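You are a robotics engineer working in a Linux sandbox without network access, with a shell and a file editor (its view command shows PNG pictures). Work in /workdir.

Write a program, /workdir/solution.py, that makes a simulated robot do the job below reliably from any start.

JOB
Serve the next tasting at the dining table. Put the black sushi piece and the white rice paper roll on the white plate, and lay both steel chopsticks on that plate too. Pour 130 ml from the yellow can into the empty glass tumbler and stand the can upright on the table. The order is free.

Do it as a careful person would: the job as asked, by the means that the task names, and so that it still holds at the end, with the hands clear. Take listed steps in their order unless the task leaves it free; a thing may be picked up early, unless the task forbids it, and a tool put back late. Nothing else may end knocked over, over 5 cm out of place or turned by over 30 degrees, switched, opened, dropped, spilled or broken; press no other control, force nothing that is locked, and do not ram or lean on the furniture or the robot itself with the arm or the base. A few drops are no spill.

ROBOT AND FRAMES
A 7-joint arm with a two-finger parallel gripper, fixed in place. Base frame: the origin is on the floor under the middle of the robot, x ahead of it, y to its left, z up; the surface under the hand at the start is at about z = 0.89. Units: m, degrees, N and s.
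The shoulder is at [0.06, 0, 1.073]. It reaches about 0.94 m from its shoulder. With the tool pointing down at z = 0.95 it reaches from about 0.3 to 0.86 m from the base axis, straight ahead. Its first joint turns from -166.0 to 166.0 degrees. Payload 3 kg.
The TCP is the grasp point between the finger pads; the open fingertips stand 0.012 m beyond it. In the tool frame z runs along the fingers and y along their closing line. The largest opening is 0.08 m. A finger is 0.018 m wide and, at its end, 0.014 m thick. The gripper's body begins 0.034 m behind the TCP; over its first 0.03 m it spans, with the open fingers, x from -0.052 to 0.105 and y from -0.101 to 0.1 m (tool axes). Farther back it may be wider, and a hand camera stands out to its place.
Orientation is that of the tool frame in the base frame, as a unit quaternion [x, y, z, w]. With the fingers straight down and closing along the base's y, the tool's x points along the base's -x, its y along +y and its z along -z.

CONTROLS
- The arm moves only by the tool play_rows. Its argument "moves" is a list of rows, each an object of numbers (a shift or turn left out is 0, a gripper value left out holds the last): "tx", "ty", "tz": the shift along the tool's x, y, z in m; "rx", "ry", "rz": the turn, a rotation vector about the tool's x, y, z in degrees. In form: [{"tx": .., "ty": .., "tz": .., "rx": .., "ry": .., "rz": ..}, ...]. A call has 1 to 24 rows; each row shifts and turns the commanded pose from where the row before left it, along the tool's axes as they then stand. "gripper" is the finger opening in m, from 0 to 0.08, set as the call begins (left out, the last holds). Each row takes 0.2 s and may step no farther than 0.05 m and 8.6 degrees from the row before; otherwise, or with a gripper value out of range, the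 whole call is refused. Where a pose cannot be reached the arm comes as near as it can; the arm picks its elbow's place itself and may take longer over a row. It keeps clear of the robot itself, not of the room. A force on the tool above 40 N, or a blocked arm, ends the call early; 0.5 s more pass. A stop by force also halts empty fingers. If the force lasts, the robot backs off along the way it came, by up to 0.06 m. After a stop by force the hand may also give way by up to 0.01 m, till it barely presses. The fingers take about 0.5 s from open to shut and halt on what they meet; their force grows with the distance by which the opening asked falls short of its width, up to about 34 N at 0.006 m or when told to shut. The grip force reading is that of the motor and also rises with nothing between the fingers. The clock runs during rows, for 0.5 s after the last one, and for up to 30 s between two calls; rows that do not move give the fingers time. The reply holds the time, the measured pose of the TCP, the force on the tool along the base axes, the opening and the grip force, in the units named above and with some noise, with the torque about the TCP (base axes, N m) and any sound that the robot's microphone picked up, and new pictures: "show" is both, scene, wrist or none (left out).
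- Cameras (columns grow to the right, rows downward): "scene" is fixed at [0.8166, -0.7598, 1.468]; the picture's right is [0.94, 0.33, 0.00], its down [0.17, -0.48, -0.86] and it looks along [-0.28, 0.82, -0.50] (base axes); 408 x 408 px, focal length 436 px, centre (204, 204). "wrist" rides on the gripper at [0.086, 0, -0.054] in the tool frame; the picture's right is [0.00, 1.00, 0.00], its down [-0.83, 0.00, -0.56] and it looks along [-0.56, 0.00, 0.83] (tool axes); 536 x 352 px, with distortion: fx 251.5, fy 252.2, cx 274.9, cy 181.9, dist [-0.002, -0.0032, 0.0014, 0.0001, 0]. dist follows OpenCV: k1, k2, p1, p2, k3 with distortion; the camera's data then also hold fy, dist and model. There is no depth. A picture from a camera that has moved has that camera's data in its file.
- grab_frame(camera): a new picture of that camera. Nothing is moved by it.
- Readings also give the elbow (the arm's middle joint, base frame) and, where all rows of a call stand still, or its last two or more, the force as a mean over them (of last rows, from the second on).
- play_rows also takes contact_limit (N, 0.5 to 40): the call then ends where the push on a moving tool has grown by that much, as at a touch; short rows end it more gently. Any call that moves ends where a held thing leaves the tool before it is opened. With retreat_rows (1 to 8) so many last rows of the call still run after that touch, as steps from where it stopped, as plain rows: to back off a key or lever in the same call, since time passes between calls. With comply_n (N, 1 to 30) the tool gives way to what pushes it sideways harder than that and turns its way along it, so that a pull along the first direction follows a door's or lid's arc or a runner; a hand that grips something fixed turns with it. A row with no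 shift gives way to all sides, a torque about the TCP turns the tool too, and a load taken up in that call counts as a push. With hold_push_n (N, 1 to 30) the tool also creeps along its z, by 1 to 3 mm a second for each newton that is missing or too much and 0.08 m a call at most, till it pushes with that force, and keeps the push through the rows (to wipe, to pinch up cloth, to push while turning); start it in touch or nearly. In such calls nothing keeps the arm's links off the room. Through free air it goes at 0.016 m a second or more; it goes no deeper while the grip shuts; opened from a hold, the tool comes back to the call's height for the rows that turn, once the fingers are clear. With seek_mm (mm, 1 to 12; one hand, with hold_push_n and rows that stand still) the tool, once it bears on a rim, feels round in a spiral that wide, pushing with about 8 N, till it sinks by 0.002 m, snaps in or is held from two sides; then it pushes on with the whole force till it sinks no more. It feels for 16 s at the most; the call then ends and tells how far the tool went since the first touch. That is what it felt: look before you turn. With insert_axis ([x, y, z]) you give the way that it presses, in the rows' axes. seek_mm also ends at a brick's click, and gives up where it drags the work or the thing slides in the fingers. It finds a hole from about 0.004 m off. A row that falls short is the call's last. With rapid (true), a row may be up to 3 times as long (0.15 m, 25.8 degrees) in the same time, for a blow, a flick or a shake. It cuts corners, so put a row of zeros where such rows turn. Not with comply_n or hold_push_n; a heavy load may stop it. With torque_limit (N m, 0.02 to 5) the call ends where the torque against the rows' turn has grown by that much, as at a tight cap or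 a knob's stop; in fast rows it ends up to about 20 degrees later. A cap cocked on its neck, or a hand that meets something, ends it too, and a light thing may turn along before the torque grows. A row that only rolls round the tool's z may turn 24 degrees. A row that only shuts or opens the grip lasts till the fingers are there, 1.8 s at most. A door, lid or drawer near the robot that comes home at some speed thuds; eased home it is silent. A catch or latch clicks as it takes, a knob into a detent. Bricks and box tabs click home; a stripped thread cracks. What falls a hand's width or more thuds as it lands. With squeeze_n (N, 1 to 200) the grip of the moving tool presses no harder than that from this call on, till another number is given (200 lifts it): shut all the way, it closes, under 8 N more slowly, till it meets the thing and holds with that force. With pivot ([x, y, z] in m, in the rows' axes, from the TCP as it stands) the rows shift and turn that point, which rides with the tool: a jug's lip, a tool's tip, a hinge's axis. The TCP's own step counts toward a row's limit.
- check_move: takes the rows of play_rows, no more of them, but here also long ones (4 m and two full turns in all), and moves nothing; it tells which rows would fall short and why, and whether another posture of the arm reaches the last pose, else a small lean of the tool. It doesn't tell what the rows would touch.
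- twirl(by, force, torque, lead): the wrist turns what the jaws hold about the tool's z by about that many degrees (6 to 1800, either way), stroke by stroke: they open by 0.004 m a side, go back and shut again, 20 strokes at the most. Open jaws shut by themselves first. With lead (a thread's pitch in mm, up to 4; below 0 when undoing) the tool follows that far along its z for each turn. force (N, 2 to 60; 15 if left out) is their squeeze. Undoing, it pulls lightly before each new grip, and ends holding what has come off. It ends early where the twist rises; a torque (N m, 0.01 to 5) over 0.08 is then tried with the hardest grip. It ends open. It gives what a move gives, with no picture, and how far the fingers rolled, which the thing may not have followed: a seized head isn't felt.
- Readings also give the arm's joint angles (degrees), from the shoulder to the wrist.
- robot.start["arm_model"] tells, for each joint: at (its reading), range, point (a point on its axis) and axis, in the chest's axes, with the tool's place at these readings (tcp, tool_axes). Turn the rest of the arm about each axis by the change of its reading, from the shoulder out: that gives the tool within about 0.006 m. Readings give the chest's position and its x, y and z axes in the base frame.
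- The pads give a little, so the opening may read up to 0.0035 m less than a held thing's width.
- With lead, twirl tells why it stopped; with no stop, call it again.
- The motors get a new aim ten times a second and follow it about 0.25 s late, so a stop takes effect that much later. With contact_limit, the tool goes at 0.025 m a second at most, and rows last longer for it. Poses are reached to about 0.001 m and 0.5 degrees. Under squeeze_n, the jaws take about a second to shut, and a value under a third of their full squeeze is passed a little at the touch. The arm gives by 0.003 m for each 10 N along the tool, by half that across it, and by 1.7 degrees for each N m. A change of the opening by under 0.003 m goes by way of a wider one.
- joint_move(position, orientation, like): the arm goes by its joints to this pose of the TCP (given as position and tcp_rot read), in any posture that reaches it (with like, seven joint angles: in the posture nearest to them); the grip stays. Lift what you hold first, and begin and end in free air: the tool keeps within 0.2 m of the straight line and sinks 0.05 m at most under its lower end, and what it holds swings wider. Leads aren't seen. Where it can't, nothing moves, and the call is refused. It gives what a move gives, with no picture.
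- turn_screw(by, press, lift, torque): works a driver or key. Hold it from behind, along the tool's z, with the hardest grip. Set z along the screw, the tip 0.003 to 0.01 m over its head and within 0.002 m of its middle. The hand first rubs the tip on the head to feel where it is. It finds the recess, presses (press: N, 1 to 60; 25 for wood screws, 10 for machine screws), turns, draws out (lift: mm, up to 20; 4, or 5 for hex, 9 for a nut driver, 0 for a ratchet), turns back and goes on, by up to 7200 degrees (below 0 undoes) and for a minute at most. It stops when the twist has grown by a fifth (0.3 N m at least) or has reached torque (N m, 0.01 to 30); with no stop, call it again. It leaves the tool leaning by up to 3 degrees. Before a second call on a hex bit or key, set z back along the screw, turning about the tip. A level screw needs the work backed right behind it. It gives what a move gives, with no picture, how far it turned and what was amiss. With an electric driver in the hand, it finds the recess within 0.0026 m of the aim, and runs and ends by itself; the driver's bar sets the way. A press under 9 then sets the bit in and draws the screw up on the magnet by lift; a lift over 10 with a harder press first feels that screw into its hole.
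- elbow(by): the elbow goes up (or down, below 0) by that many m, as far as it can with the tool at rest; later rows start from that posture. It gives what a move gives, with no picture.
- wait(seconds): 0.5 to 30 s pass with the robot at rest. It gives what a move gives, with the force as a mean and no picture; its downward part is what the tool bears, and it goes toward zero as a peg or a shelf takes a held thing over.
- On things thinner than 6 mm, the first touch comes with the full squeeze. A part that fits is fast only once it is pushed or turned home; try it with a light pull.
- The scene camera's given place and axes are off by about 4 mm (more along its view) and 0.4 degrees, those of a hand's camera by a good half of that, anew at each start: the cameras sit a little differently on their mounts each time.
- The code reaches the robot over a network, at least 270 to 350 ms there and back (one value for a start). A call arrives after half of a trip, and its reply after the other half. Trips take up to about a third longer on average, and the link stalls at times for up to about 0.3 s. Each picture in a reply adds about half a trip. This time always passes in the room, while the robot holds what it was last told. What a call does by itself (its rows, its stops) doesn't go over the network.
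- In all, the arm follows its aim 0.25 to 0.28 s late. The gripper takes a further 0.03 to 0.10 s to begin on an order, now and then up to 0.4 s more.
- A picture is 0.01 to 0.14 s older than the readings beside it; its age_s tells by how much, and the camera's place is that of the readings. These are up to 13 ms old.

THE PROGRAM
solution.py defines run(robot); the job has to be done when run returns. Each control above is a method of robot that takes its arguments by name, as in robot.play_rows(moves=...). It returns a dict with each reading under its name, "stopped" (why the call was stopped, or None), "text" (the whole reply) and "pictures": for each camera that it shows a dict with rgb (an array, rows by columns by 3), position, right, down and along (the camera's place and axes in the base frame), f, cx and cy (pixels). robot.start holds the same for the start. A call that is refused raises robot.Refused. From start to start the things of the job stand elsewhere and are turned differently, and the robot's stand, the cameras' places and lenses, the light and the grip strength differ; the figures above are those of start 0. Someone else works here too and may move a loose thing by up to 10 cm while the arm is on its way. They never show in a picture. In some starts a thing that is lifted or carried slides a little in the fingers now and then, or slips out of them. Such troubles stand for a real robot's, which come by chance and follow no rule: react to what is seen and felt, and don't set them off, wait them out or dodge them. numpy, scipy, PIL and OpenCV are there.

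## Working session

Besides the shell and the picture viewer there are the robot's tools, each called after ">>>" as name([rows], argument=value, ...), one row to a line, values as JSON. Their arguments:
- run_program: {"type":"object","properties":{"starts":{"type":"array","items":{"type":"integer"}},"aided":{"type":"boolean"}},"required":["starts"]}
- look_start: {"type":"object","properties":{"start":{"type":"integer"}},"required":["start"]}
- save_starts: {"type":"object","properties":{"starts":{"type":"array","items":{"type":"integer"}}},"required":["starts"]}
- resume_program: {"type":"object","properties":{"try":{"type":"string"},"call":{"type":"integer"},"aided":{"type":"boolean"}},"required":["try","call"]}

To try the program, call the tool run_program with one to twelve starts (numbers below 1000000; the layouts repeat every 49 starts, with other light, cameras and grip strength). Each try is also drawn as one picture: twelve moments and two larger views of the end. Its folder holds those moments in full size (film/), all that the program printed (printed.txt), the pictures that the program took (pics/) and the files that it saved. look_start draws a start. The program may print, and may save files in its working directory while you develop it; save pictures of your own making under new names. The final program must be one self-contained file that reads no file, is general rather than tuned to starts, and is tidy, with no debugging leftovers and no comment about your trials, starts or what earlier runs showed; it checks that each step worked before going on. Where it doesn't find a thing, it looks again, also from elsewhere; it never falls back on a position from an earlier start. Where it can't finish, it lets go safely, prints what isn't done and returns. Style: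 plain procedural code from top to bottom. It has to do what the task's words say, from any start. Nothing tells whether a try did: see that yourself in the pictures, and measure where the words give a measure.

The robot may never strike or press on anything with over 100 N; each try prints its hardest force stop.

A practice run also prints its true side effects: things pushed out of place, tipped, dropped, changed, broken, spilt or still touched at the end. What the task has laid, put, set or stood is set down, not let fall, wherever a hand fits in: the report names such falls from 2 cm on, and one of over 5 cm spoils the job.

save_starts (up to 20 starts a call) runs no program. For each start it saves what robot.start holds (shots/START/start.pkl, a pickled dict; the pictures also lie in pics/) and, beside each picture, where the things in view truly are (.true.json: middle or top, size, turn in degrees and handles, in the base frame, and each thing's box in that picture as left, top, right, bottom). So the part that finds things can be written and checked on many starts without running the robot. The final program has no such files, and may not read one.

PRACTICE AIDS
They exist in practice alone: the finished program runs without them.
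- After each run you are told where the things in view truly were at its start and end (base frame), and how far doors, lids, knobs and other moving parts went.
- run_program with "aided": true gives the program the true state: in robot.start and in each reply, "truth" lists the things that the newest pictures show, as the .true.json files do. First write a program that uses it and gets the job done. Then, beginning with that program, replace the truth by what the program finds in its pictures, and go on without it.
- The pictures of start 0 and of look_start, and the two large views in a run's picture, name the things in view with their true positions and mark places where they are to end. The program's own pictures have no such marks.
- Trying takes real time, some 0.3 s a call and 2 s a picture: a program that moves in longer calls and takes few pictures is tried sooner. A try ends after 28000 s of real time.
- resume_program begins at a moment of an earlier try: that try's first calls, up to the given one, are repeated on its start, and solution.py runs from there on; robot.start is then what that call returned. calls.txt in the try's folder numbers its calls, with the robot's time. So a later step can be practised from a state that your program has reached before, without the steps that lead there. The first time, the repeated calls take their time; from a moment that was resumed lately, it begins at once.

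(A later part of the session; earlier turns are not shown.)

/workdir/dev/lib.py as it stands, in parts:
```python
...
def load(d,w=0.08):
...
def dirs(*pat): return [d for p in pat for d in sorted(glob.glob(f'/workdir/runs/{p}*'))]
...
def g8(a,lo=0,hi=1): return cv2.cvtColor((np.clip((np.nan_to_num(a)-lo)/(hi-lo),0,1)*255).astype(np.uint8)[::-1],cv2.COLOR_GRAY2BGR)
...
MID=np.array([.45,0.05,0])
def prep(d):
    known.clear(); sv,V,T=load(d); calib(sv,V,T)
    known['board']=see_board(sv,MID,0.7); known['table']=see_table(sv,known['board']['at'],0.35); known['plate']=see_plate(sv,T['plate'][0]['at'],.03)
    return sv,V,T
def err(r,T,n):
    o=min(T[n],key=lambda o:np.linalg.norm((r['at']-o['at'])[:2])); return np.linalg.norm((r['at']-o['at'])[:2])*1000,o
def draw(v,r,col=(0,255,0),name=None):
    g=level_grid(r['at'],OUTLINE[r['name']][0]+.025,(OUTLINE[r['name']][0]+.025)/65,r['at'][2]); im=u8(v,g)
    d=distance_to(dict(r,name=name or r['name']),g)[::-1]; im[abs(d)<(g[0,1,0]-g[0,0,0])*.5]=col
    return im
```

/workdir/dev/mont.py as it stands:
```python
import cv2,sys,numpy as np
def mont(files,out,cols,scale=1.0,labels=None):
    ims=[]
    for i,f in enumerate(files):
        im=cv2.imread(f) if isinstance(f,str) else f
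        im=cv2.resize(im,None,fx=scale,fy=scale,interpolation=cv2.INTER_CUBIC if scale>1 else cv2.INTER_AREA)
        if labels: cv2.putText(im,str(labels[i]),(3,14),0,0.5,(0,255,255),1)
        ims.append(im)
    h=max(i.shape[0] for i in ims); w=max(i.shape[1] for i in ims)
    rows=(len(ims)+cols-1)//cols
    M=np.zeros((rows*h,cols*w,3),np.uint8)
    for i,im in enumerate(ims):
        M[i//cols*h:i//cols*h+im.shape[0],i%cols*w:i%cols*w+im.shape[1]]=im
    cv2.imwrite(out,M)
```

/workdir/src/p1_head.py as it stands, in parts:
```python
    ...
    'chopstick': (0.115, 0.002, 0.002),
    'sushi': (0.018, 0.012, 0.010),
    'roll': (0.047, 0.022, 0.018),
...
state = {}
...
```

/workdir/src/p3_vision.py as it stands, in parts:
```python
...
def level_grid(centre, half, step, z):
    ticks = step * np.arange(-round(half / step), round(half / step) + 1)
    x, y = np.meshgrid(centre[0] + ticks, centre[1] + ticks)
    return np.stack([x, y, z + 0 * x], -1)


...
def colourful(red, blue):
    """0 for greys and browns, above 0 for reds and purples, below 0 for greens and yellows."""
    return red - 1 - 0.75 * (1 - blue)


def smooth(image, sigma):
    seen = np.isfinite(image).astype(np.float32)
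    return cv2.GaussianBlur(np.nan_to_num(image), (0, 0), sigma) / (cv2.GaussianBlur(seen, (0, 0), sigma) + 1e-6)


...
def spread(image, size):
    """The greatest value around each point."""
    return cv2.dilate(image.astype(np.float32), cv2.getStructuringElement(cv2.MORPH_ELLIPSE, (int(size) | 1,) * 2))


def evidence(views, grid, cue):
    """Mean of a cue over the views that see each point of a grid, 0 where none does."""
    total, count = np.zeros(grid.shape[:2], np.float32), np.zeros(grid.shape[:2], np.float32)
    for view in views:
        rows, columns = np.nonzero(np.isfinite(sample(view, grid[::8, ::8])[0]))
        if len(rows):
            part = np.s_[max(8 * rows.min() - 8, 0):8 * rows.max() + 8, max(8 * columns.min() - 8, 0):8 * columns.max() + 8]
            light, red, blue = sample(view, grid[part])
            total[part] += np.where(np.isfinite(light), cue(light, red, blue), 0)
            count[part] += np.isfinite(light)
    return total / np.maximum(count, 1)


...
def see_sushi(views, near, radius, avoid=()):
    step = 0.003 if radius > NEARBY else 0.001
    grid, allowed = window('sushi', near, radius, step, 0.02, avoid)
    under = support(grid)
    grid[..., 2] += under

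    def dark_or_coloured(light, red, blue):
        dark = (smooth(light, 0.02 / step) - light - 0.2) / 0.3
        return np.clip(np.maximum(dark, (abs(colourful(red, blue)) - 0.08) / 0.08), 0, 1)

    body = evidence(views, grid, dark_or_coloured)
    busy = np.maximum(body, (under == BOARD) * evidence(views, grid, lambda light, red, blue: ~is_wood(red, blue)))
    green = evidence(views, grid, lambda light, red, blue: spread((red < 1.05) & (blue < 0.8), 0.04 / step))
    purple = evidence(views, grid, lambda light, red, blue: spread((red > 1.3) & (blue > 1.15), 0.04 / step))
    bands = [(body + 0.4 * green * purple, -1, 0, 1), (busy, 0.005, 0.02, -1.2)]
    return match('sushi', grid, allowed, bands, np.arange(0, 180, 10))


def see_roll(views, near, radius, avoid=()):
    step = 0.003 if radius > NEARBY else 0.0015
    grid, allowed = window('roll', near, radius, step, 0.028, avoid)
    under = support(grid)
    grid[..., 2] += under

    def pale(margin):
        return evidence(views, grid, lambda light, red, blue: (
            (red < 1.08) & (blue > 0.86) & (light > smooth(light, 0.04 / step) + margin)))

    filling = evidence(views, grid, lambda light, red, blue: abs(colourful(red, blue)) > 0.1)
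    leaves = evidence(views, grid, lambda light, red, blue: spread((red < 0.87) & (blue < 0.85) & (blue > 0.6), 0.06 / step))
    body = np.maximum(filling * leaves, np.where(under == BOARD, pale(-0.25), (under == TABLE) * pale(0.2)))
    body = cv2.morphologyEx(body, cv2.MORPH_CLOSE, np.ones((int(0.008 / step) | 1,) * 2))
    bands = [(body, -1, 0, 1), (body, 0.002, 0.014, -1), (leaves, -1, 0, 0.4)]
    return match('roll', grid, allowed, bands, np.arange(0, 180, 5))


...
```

View /workdir/dev/m1.png

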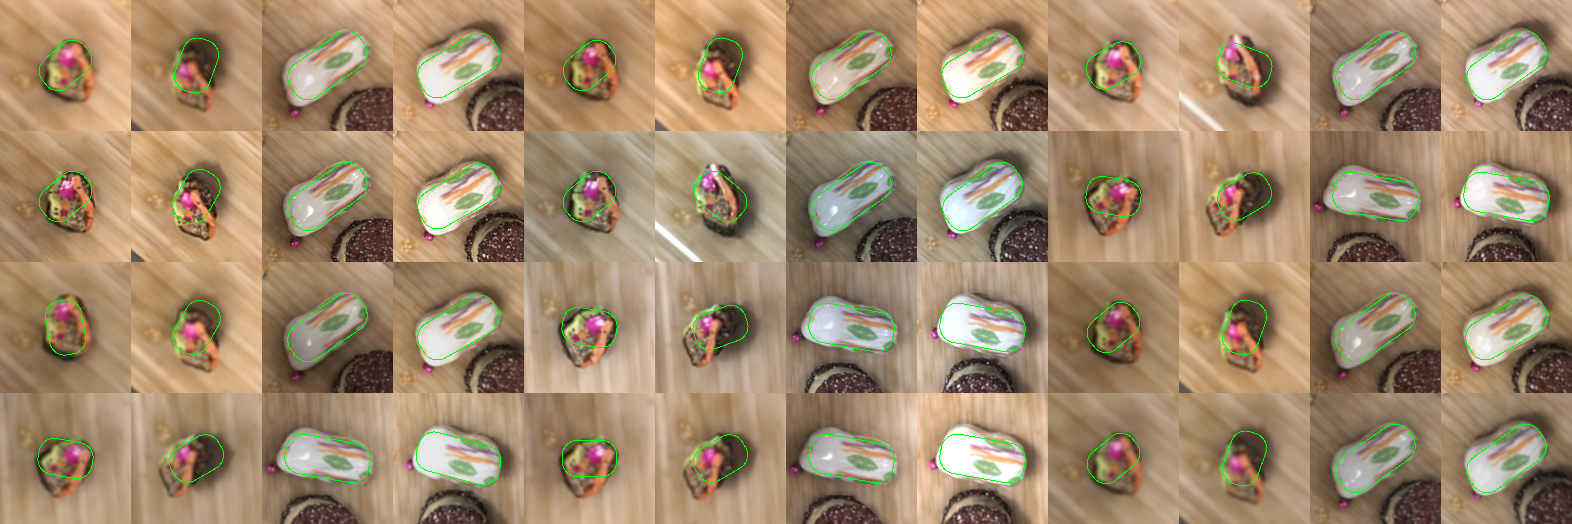

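```bash
cd /workdir; python - <<'E'
s=open('src/p3_vision.py').read()
a=s.index('    def dark_or_coloured('); b=s.index("    busy = np.maximum(body")
s=s[:a]+'''    def dark_or_speckled(light, red, blue):
        dark = smooth(light, 0.02 / step) - light > 0.5
        speckled = smooth(abs(light - smooth(light, 0.002 / step)), 0.001 / step) > 0.09
        return closed(dark | speckled | (abs(colourful(red, blue)) > 0.12), 0.007 / step)

    body = evidence(views, grid, dark_or_speckled)
'''+s[b:]
s=s.replace("""    body = cv2.morphologyEx(body, cv2.MORPH_CLOSE, np.ones((int(0.008 / step) | 1,) * 2))
""","""    body = closed(body, 0.008 / step)
""")
s=s.replace('''def evidence(''','''def closed(image, size):
    return -spread(-spread(image, size), size)


def evidence(''')
s=s.replace("bands = [(body + 0.4 * green * purple, -1, 0, 1), (busy, 0.005, 0.02, -1.2)]","bands = [(body + 0.4 * green * purple, -1, 0, 1), (body, 0, 0.004, -0.3), (busy, 0.005, 0.02, -1.2)]")
open('src/p3_vision.py','w').write(s)
s=open('src/p1_head.py').read()
s=s.replace("'sushi': (0.018, 0.012, 0.010)","'sushi': (0.02, 0.013, 0.012)")
open('src/p1_head.py','w').write(s)
E
cat > dev/t_su.py <<'E'
exec(open('/workdir/dev/lib.py').read())
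_m=match
def match(name,grid,al,bands,*a):
    state['last']=(grid,bands[0][0]); return _m(name,grid,al,bands,*a)
ims=[];lab=[]
for d in dirs('005'):
    sv,V,T=prep(d); o=T['sushi'][0]; v=[v for t,v in V if t=='sushi']
    r=see_sushi(v,o['at'],0.12); c=np.array(o['corners'])[:,:2]; w,e=np.linalg.eigh(np.cov(c.T)); ty=np.degrees(np.arctan2(e[1,1],e[0,1]))
    G,I=state['last']; st=G[0,1,0]-G[0,0,0]; g=level_grid(r['at'],.045,.045/65,0)
    ev=cv2.remap(I.astype(np.float32),((g-G[0,0])[...,:2]/st).astype(np.float32),None,cv2.INTER_LINEAR)
    ims+=[draw(v[0],r),g8(ev,0,1.4)]
    a=see_sushi(sv,MID,.9); b=see_sushi(sv,MID,.9,[a])
    print(d[-7:],'%.2f'%r['score'],err(r,T,'sushi')[0].round(1),round((r['yaw']-ty+90)%180-90),'survey %.2f %.0f %.2f'%(a['score'],err(a,T,'sushi')[0],b['score']),b['at'][2].round(3))
mont(ims,'dev/m1.png',12)
E
python dev/t_su.py
```

```text
_start1 1.20 2.9 -7 survey 1.04 3 0.56 0.91
start10 1.18 2.7 -12 survey 1.00 3 0.57 0.965
start11 1.19 3.7 -13 survey 0.94 5 0.68 0.91
start13 1.14 3.9 -7 survey 1.06 5 0.56 0.91
_start2 1.16 1.8 -7 survey 1.04 3 0.51 0.91
_start3 1.21 2.1 -13 survey 1.01 2 0.71 0.91
_start4 1.20 3.3 -11 survey 1.09 3 0.56 0.91
_start5 1.21 2.8 -12 survey 1.09 2 0.58 0.91
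_start6 1.20 2.9 -1 survey 1.06 6 0.84 0.91
_start7 1.15 2.0 -11 survey 1.02 1 0.81 0.91
_start8 1.16 2.9 -11 survey 1.09 3 0.62 0.91
_start9 1.24 2.8 -2 survey 1.03 5 0.52 0.91
```

View /workdir/dev/m1.png

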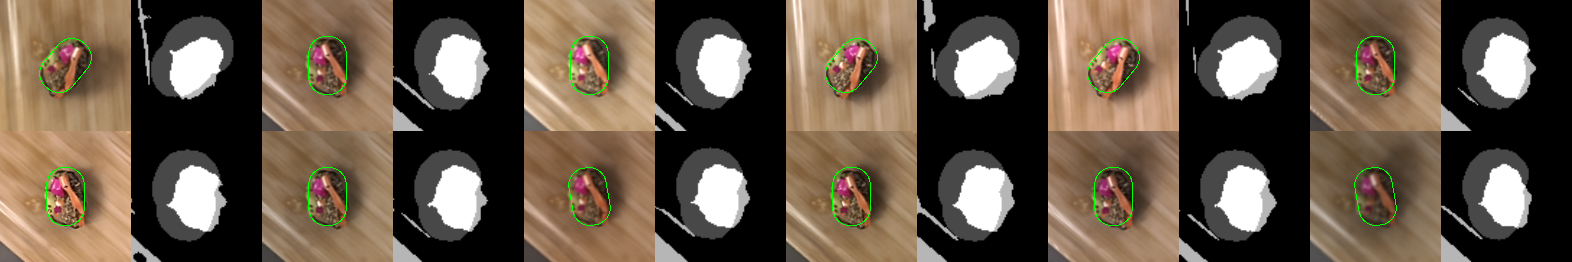

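```bash
cd /workdir; python - <<'E'
import pickle,glob,sys,cv2,numpy as np; sys.path.insert(0,'dev')
from mont import mont
from scipy.spatial.transform import Rotation as Rot
C=[]
for s in range(35):
    d=pickle.load(open(f'shots/{s}/start.pkl','rb')); v=d['pictures']['scene']; p=np.array(d['position']); R=Rot.from_quat(d['tcp_rot']).as_matrix()
    A=np.array([v['right'],v['down'],v['along']]).T
    def pr(P,v=v,A=A): 
        e=(P-v['position'])@A; return np.stack([v['cx']+v['f']*e[...,0]/e[...,2],v['cy']+v['f']*e[...,1]/e[...,2]],-1),e[...,2]
    u,z=pr(p-0.05*R[:,2])
    if 30<u[0]<378 and 25<u[1]<378: C.append((z/v['f'],s,v,p,R,pr,u))
C.sort(key=lambda c:c[0]); ims=[];lab=[]
for k,s,v,p,R,pr,u in C[:8]:
    h=0.16/k; S=380/(2*h); M=np.array([[S,0,190-S*u[0]],[0,S,190-S*u[1]]]); im=cv2.warpAffine(v['rgb'][:,:,::-1].copy(),M,(380,380),flags=cv2.INTER_CUBIC)
    for (x0,x1),(y0,y1),z,col in(((-.032,.032),(-.101,.101),-.034,(0,255,0)),((.03,.105),(-.045,.045),-.034,(0,0,255))):
        q=pr(p+np.array([[x0,y0,z],[x1,y0,z],[x1,y1,z],[x0,y1,z]])@R.T)[0]@M[:,:2].T+M[:,2]; cv2.polylines(im,[q.astype(np.int32)],True,col,1)
    ims.append(im); lab.append(s)
mont(ims,'dev/m1.png',4,1,lab)
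E
```

```text
(no output)
```

View /workdir/dev/m1.png

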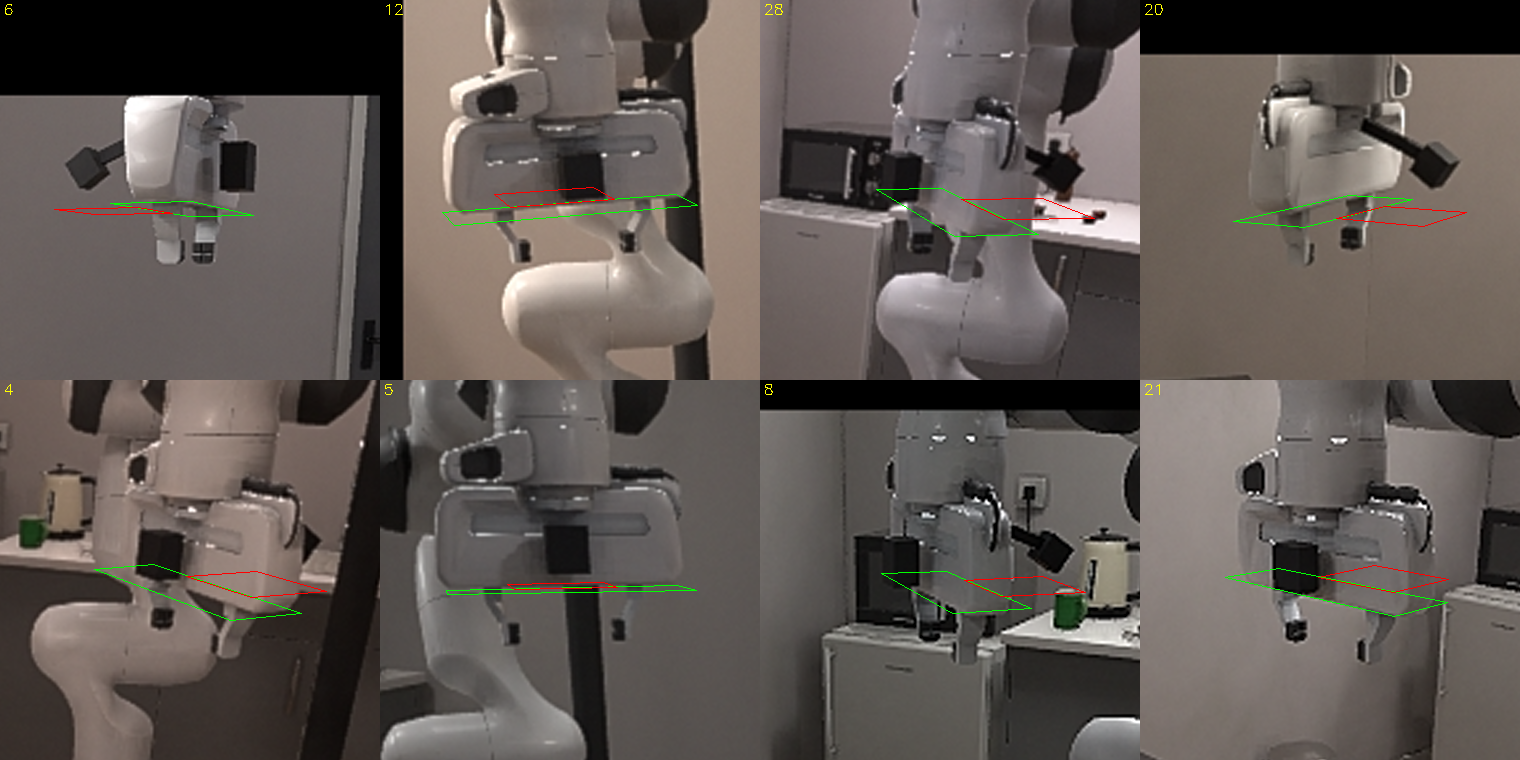

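```bash
cd /workdir; cat > src/p1_head.py <<'E'
"""Serves a tasting: two chopsticks, the sushi piece and the rice paper roll go onto the plate,
and 130 ml go from the can into the tumbler.

Things are found with the wrist camera, set down by touch, and the drink is measured by weight.
Lengths are in m, angles in degrees, places in the base frame. A pose is a pair (place, axes).
"""
import itertools

import cv2
import numpy as np
from scipy.ndimage import maximum_filter1d
from scipy.optimize import least_squares
from scipy.spatial.transform import Rotation

UP = np.array([0.0, 0.0, 1.0])
TABLE, BOARD, PLATE_FLOOR, PLATE_RIM, TUMBLER_RIM, CAN_TOP = 0.89, 0.945, 0.898, 0.91, 0.982, 1.01
CLUTTER_TOP, FOOD_TOP, BOX_TOP = 0.925, 0.992, 1.04
FREE_AIR = 1.1
NEARBY, EVERYWHERE = 0.14, 0.95

# Outlines from above: half length, half width, corner radius.
OUTLINE = {
    'table': (0.7, 0.4125, 0.01), 'board': (0.231, 0.18, 0.015), 'plate': (0.099, 0.099, 0.099),
    'tumbler': (0.0385, 0.0385, 0.0385), 'can': (0.033, 0.033, 0.033), 'lid': (0.028, 0.028, 0.028),
    'chopstick': (0.115, 0.002, 0.002), 'sushi': (0.02, 0.013, 0.012), 'roll': (0.047, 0.022, 0.018),
}
HEIGHT = {'plate': 0.02, 'tumbler': 0.092, 'can': 0.12, 'chopstick': 0.005, 'sushi': 0.031, 'roll': 0.047}

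# The least score at which a close look counts as having found a thing.
SURE = {'plate': 0.35, 'tumbler': 0.4, 'can': 0.25, 'chopstick': 0.5, 'sushi': 0.7, 'roll': 0.75}

# Opening on the way in, squeeze (N), and the least and greatest width of a good hold.
GRIP = {
    'chopstick': (0.03, 30, 0.001, 0.009), 'sushi': (0.056, 4, 0.012, 0.045),
    'roll': (0.064, 6, 0.03, 0.058), 'can': (0.08, 19, 0.052, 0.072),
}

# Places on the plate, along and across the way the chopsticks lie, in the order of serving.
SLOTS = {'chopstick 1': (0, 0.062), 'chopstick 2': (0, 0.036), 'sushi': (0.054, -0.026), 'roll': (-0.024, -0.02)}

PORTION = 130.0  # ml
NEWTON_PER_ML = 0.00981
ML_PER_DEGREE = 8.5  # what leaves the can for each further degree of tilt
CAN_PITCH = 45
CAN_HOLD = (0.004, 0.022)  # the can is held this far short of its axis and below its top
CAMERA = np.array([0.086, 0.0, -0.054])  # in the tool frame

state = {}  # the robot, its last reply, the pictures of the table and the thing in the hand
known = {}  # where each thing was last seen


class Trouble(Exception):
    """A step did not work."""


# ---------------------------------------------------------------- geometry

def direction(angle):
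    a = np.radians(angle)
    return np.stack([np.cos(a), np.sin(a), 0 * a], -1)


def spin(angle, axis=UP):
    return Rotation.from_rotvec(np.radians(angle) * axis).as_matrix()


def wrap(angle):
    return (angle + 180) % 360 - 180


def at_height(p, z):
    return np.array([p[0], p[1], z])


def apart(a, b):
    return np.linalg.norm((a - b)[..., :2], axis=-1)


def bearing(p):
    """Direction of a place as seen from the arm's first axis."""
    d = p - state['axis']
    return np.degrees(np.arctan2(d[..., 1], d[..., 0]))


def reach(p):
    return apart(p, state['axis'])


def polar(angle, radius, z):
    return at_height(state['axis'] + radius * direction(angle), z)


def tool_axes(azimuth, pitch):
    """Fingers pointing toward azimuth and by pitch below the level, with the camera on top."""
    u, b = direction(azimuth), np.radians(pitch)
    x, z = np.sin(b) * u + np.cos(b) * UP, np.cos(b) * u - np.sin(b) * UP
    return np.stack([x, np.cross(z, x), z], -1)


def heading(p, axes):
    """The tool's turn about the vertical against its bearing, counted as the last joint runs."""
    twist = np.degrees(np.arctan2(-axes[..., 1, 0] - axes[..., 0, 1], axes[..., 1, 1] - axes[..., 0, 0]))
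    return wrap(twist - bearing(p) - 42) + 42


def outside(name, along, across):
    """Distance from the outline of a thing, below 0 within it."""
    length, width, corner = OUTLINE[name]
    a, b = abs(along) - length + corner, abs(across) - width + corner
    return np.hypot(np.maximum(a, 0), np.maximum(b, 0)) + np.minimum(np.maximum(a, b), 0) - corner


def distance_to(thing, points):
    d = points - thing['at']
    return outside(thing['name'], d @ direction(thing['yaw']), d @ direction(thing['yaw'] + 90))


def level_grid(centre, half, step, z):
    ticks = step * np.arange(-round(half / step), round(half / step) + 1)
    x, y = np.meshgrid(centre[0] + ticks, centre[1] + ticks)
    return np.stack([x, y, z + 0 * x], -1)


def block(x, y, z):
    """Points that fill a box with these ranges."""
    ticks = [np.linspace(lo, hi, 1 + int(np.ceil((hi - lo) / 0.014))) for lo, hi in (x, y, z)]
    return np.stack(np.meshgrid(*ticks), -1).reshape(-1, 3)


def finger_points(opening):
    """The two fingers in the tool frame."""
    sections = ((0.012, 0, 0.014), (-0.008, 0, 0.016), (-0.034, 0.005, 0.027))
    one = np.array([(x, opening / 2 + y, z) for x in (-0.009, 0.009) for z, *sides in sections for y in sides])
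    return [one, one * [1, -1, 1]]


def body_points(thing):
    """Points that fill a thing where it stands."""
    length, width, _ = OUTLINE[thing['name']]
    points = block((-length, length), (-width, width), (0, HEIGHT[thing['name']]))
    points = points[outside(thing['name'], points[:, 0], points[:, 1]) < 0.003]
    return points @ spin(thing['yaw']).T + at_height(thing['at'], thing['foot'])


# Palm, camera, the box across from it and the wrist, in the tool frame.
HAND = np.concatenate([
    block((-0.022, 0.022), (-0.101, 0.101), (-0.09, -0.034)), block((0.07, 0.11), (-0.018, 0.018), (-0.08, -0.04)),
    block((-0.052, -0.025), (-0.02, 0.02), (-0.075, -0.036)), block((-0.06, 0.06), (-0.06, 0.06), (-0.24, -0.115))[::3],
])
E
cat > src/p2_arm.py <<'E'


# ---------------------------------------------------------------- the arm

def learn_arm(start):
    model, chest, frame = start['arm_model'], np.array(start['chest position']), np.array(start['chest axes'])
    axis = np.array(model['axis']) @ frame
    state['arm'] = dict(
        at=np.radians(model['at']), range=np.radians(model['range']), point=np.array(model['point']) @ frame + chest,
        axis=axis / np.linalg.norm(axis, axis=1, keepdims=True), tcp=model['tcp'] @ frame + chest,
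        tool=Rotation.from_matrix((np.array(model['tool_axes']) @ frame).T).as_matrix())
    state['axis'] = at_height(state['arm']['point'][0], 0)


def forward(joints):
    """Places, axes and Jacobians of the tool for rows of joint angles in radians."""
    arm = state['arm']
    turn, shift, axes, points = np.tile(np.eye(3), (len(joints), 1, 1)), 0, [], []
    for axis, point, angle in zip(arm['axis'], arm['point'], (joints - arm['at']).T):
        axes.append(turn @ axis)
        points.append(turn @ point + shift)
        turn = turn @ Rotation.from_rotvec(np.outer(angle, axis)).as_matrix()
        shift = points[-1] - turn @ point
    tcp, axes, points = turn @ arm['tcp'] + shift, np.stack(axes, 1), np.stack(points, 1)
    return tcp, turn @ arm['tool'], np.concatenate([np.cross(axes, tcp[:, None] - points), 0.3 * axes], 2).swapaxes(1, 2)


def solve(poses, joints=None):
    """Joint angles for each pose, and the room in degrees that they leave: below 0 for a pose out of reach."""
    places, axes = (np.array(part) for part in zip(*poses))
    low, high = state['arm']['range'].T
    if joints is None:
        joints = np.tile(np.radians([0, 10, 0, 110, 0, 65, 0]), (len(places), 1))
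        joints[:, 0], joints[:, 6] = np.radians(bearing(places)), -np.radians(heading(places, axes))
    for settling in np.arange(30) >= 24:
        tcp, tool, jacobian = forward(joints)
        miss = np.c_[places - tcp, 0.3 * Rotation.from_matrix(axes @ tool.swapaxes(1, 2)).as_rotvec()]
        ease = -0.25 * ((2 * joints - low - high) / (high - low)) ** 5 - 0.05 * joints * (np.arange(7) == 2)
        ease = (ease * ~settling)[..., None]
        damped = jacobian @ jacobian.swapaxes(1, 2) + 1e-4 * np.eye(6)
        step = (ease + jacobian.swapaxes(1, 2) @ np.linalg.solve(damped, miss[..., None] - jacobian @ ease))[..., 0]
        joints = np.clip(joints + step / np.maximum(1, abs(step).max(1, keepdims=True) / 0.3), low, high)
    room = np.minimum(joints - low, high - joints).min(1)
    room = np.degrees(np.minimum(room, joints[:, 3] - np.radians(27)))
    return joints, np.where(np.linalg.norm(miss, axis=1) < 0.002, room, -90)


def solve_paths(paths):
    """For paths of equal length: the joint angles at their ends and the least room on the way."""
    joints, least = None, np.inf
    for poses in zip(*paths):
        joints, room = solve(poses, joints)
        least = np.minimum(least, room)
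    return joints, least


def call(control, **arguments):
    try:
        reply = getattr(state['robot'], control)(**arguments)
    except state['robot'].Refused as refusal:
        raise Trouble(f'{control} was refused: {refusal}')
    if 'position' in reply:
        state['reply'] = reply
    return reply


def pose():
    return np.array(state['reply']['position']), Rotation.from_quat(state['reply']['tcp_rot']).as_matrix()


def rows_along(path, step, turn):
    """Rows that lead from the present pose through the poses of a path."""
    rows = []
    for (p0, axes0), (p1, axes1) in zip([pose(), *path], path):
        rotation = Rotation.from_matrix(axes0.T @ axes1).as_rotvec(degrees=True)
        count = max(1, int(np.ceil(max(np.linalg.norm(p1 - p0) / step, np.linalg.norm(rotation) / turn))))
        for i in range(count):
            shift = (axes0 @ spin(i / count, rotation)).T @ (p1 - p0)
            rows.append(dict(zip(('tx', 'ty', 'tz', 'rx', 'ry', 'rz'), (np.r_[shift, rotation] / count).tolist())))
    return rows


def can_follow(path):
    some = [path[i] for i in np.unique(np.linspace(0, len(path) - 1, 24).round().astype(int))]
    return not call('check_move', moves=rows_along(some, np.inf, np.inf))['would fall short']


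def check_hold():
    """Raises if the thing that was in the hand is gone; it is then sought below where that happened."""
    held = state['held']
    if held and state['reply']['gripper_width'] < GRIP[held['name']][2]:
        known[held['key']]['at'] = at_height(pose()[0], held['at'][2])
        state['held'] = None
        raise Trouble(f"the {held['name']} slipped out of the fingers")


def follow(path, step=0.025, **options):
    """Moves along a path. Tells whether a touch ended the move, which only a move with contact_limit may do."""
    rows = rows_along(path, step, 6.0) + [{}]
    for first in range(0, len(rows), 24):
        stopped = call('play_rows', moves=rows[first:first + 24], **options)['stopped']
        if stopped and 'force' not in stopped:
            call('play_rows', moves=[{}] * 5)
        check_hold()
        if stopped and 'contact_limit' in options and 'force' in stopped:
            return True
        if stopped:
            raise Trouble(f'a move was stopped: {stopped}')
    (p, axes), (goal, goal_axes) = pose(), path[-1]
    if np.linalg.norm(p - goal) > 0.012 or Rotation.from_matrix(axes.T @ goal_axes).magnitude() > np.radians(3):
        raise Trouble('a move fell short')
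    return False


def set_fingers(opening, **options):
    call('play_rows', moves=[{}], gripper=float(np.clip(opening, 0, 0.08)), **options)
    return call('play_rows', moves=[{}] * 2)['gripper_width']


def above(p, axes):
    """The pose in free air over a low one; far out it is drawn in, to stay within reach."""
    rise = max(0, FREE_AIR - p[2])
    return polar(bearing(p), reach(p) - 0.35 * rise * (reach(p) > 0.68), p[2] + rise), axes


def rise():
    p, axes = pose()
    if p[2] < FREE_AIR - 0.015:
        back = p - 0.04 * axes[:, 2]
        follow([(back, axes), above(back, axes)])


def jump(goal, joints):
    """Takes the empty hand through free air to a pose; tells whether it got there."""
    rise()
    try:
        call('joint_move', position=goal[0].tolist(), orientation=Rotation.from_matrix(goal[1]).as_quat().tolist(),
             like=np.degrees(joints).tolist())
    except Trouble:
        return False
    return np.linalg.norm(pose()[0] - goal[0]) < 0.01


def lower_to_touch(z, margin, force):
    """Lowers the hand until it feels the support that is expected with the hand at height z."""
    p, axes = pose()
    follow([(at_height(p, min(p[2], z + margin)), axes)], 0.004, contact_limit=force + 1)
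    for _ in range(4):
        before = pose()[0][2]
        if not follow([(at_height(p, z - 0.012), axes)], 0.001, contact_limit=force):
            raise Trouble('nothing was felt below the hand')
        if pose()[0][2] < z + 0.004 or pose()[0][2] > before - 0.002:
            break
    if pose()[0][2] > z + margin + 0.005:
        raise Trouble('something is in the way below the hand')


def weigh(seconds):
    """Mean upward force on the hand."""
    count = int(np.ceil(seconds / 30))
    force = np.mean([call('wait', seconds=seconds / count)['mean force'][2] for _ in range(count)])
    check_hold()
    return force
E
python - <<'E'
import pickle
d=pickle.load(open('/workdir/shots/0/start.pkl','rb')); print(d.keys()); print(d['arm_model'])
E
grep -h -i "short" runs/*/log.txt runs/*/printed.txt | head -5; grep -h "STOP" runs/*/log.txt runs/*/printed.txt | cut -c1-150 | sed 's/row [0-9]*/row N/' | sort | uniq -c; grep -n "fall short" -r dev/*.py runs/*/solution.py | head -3
```

```text
dict_keys(['stopped', 'text', 't', 'position', 'tcp_rot', 'ft_force', 'wrist_torque', 'gripper_width', 'finger_force', 'joint angles', 'elbow', 'chest position', 'chest axes', 'pictures', 'arm_model'])
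{'at': [38.49, -24.29, 3.68, 117.66, 1.51, 86.57, 41.77], 'range': [[-164.0, 164.0], [-99.0, 99.0], [-164.0, 164.0], [6.0, 174.0], [-164.0, 164.0], [-33.0, 179.0], [-209.0, 119.0]], 'point': [[0.06, 0.0, 0.0], [0.06, 0.0, 0.0], [-0.0417, -0.0809, 0.288], [0.0137, -0.03, 0.3219], [0.3018, 0.2302, 0.3814], [0.3018, 0.2302, 0.3814], [0.3675, 0.2888, 0.2744]], 'axis': [[0.0, 0.0, 1.0], [-0.6224, 0.7827, 0.0], [-0.3219, -0.256, 0.9115], [-0.667, 0.7446, -0.0264], [0.7446, 0.6649, -0.0595], [-0.666, 0.7459, -0.0001], [0.0004, 0.0001, -1.0]], 'slides': [False, False, False, False, False, False, False], 'tcp': [0.3675, 0.2888, 0.1744], 'tool_axes': [[-1.0, 0.0002, -0.0004], [0.0002, 1.0, 0.0001], [0.0004, 0.0001, -1.0]]}
SHORT [-0.0264  0.018   0.0039] 78.64800606489777 [19.0, 60.4, 39.9, 26.1, -58.7, 103.5, -80.2]
SHORT [-0.0142 -0.0128  0.0101] 78.63989263330295 [5.5, 53.8, 41.8, 53.2, -56.3, 89.9, -71.6]
SHORT [-0.0065 -0.0319  0.0158] 78.63989263330295 [1.2, 55.5, 43.6, 58.4, -59.0, 85.5, -69.5]
SHORT [0.021  0.0042 0.0202] 78.63989263330295 [11.8, 63.0, 40.2, 33.1, -59.1, 95.0, -79.8]
SHORT [0.0177 0.0097 0.0192] 78.63989263330295 [15.3, 64.9, 38.8, 26.3, -58.9, 97.6, -82.1]
     43 STOP play_rows stopped in row N: the force on the tool changed by as much as was asked; the commanded pose now lies on the row's line, as far along as
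      2 STOP play_rows stopped in row N: the force on the tool passed its limit at 40 N (the readings are from after the stop); the commanded pose is now the 
```

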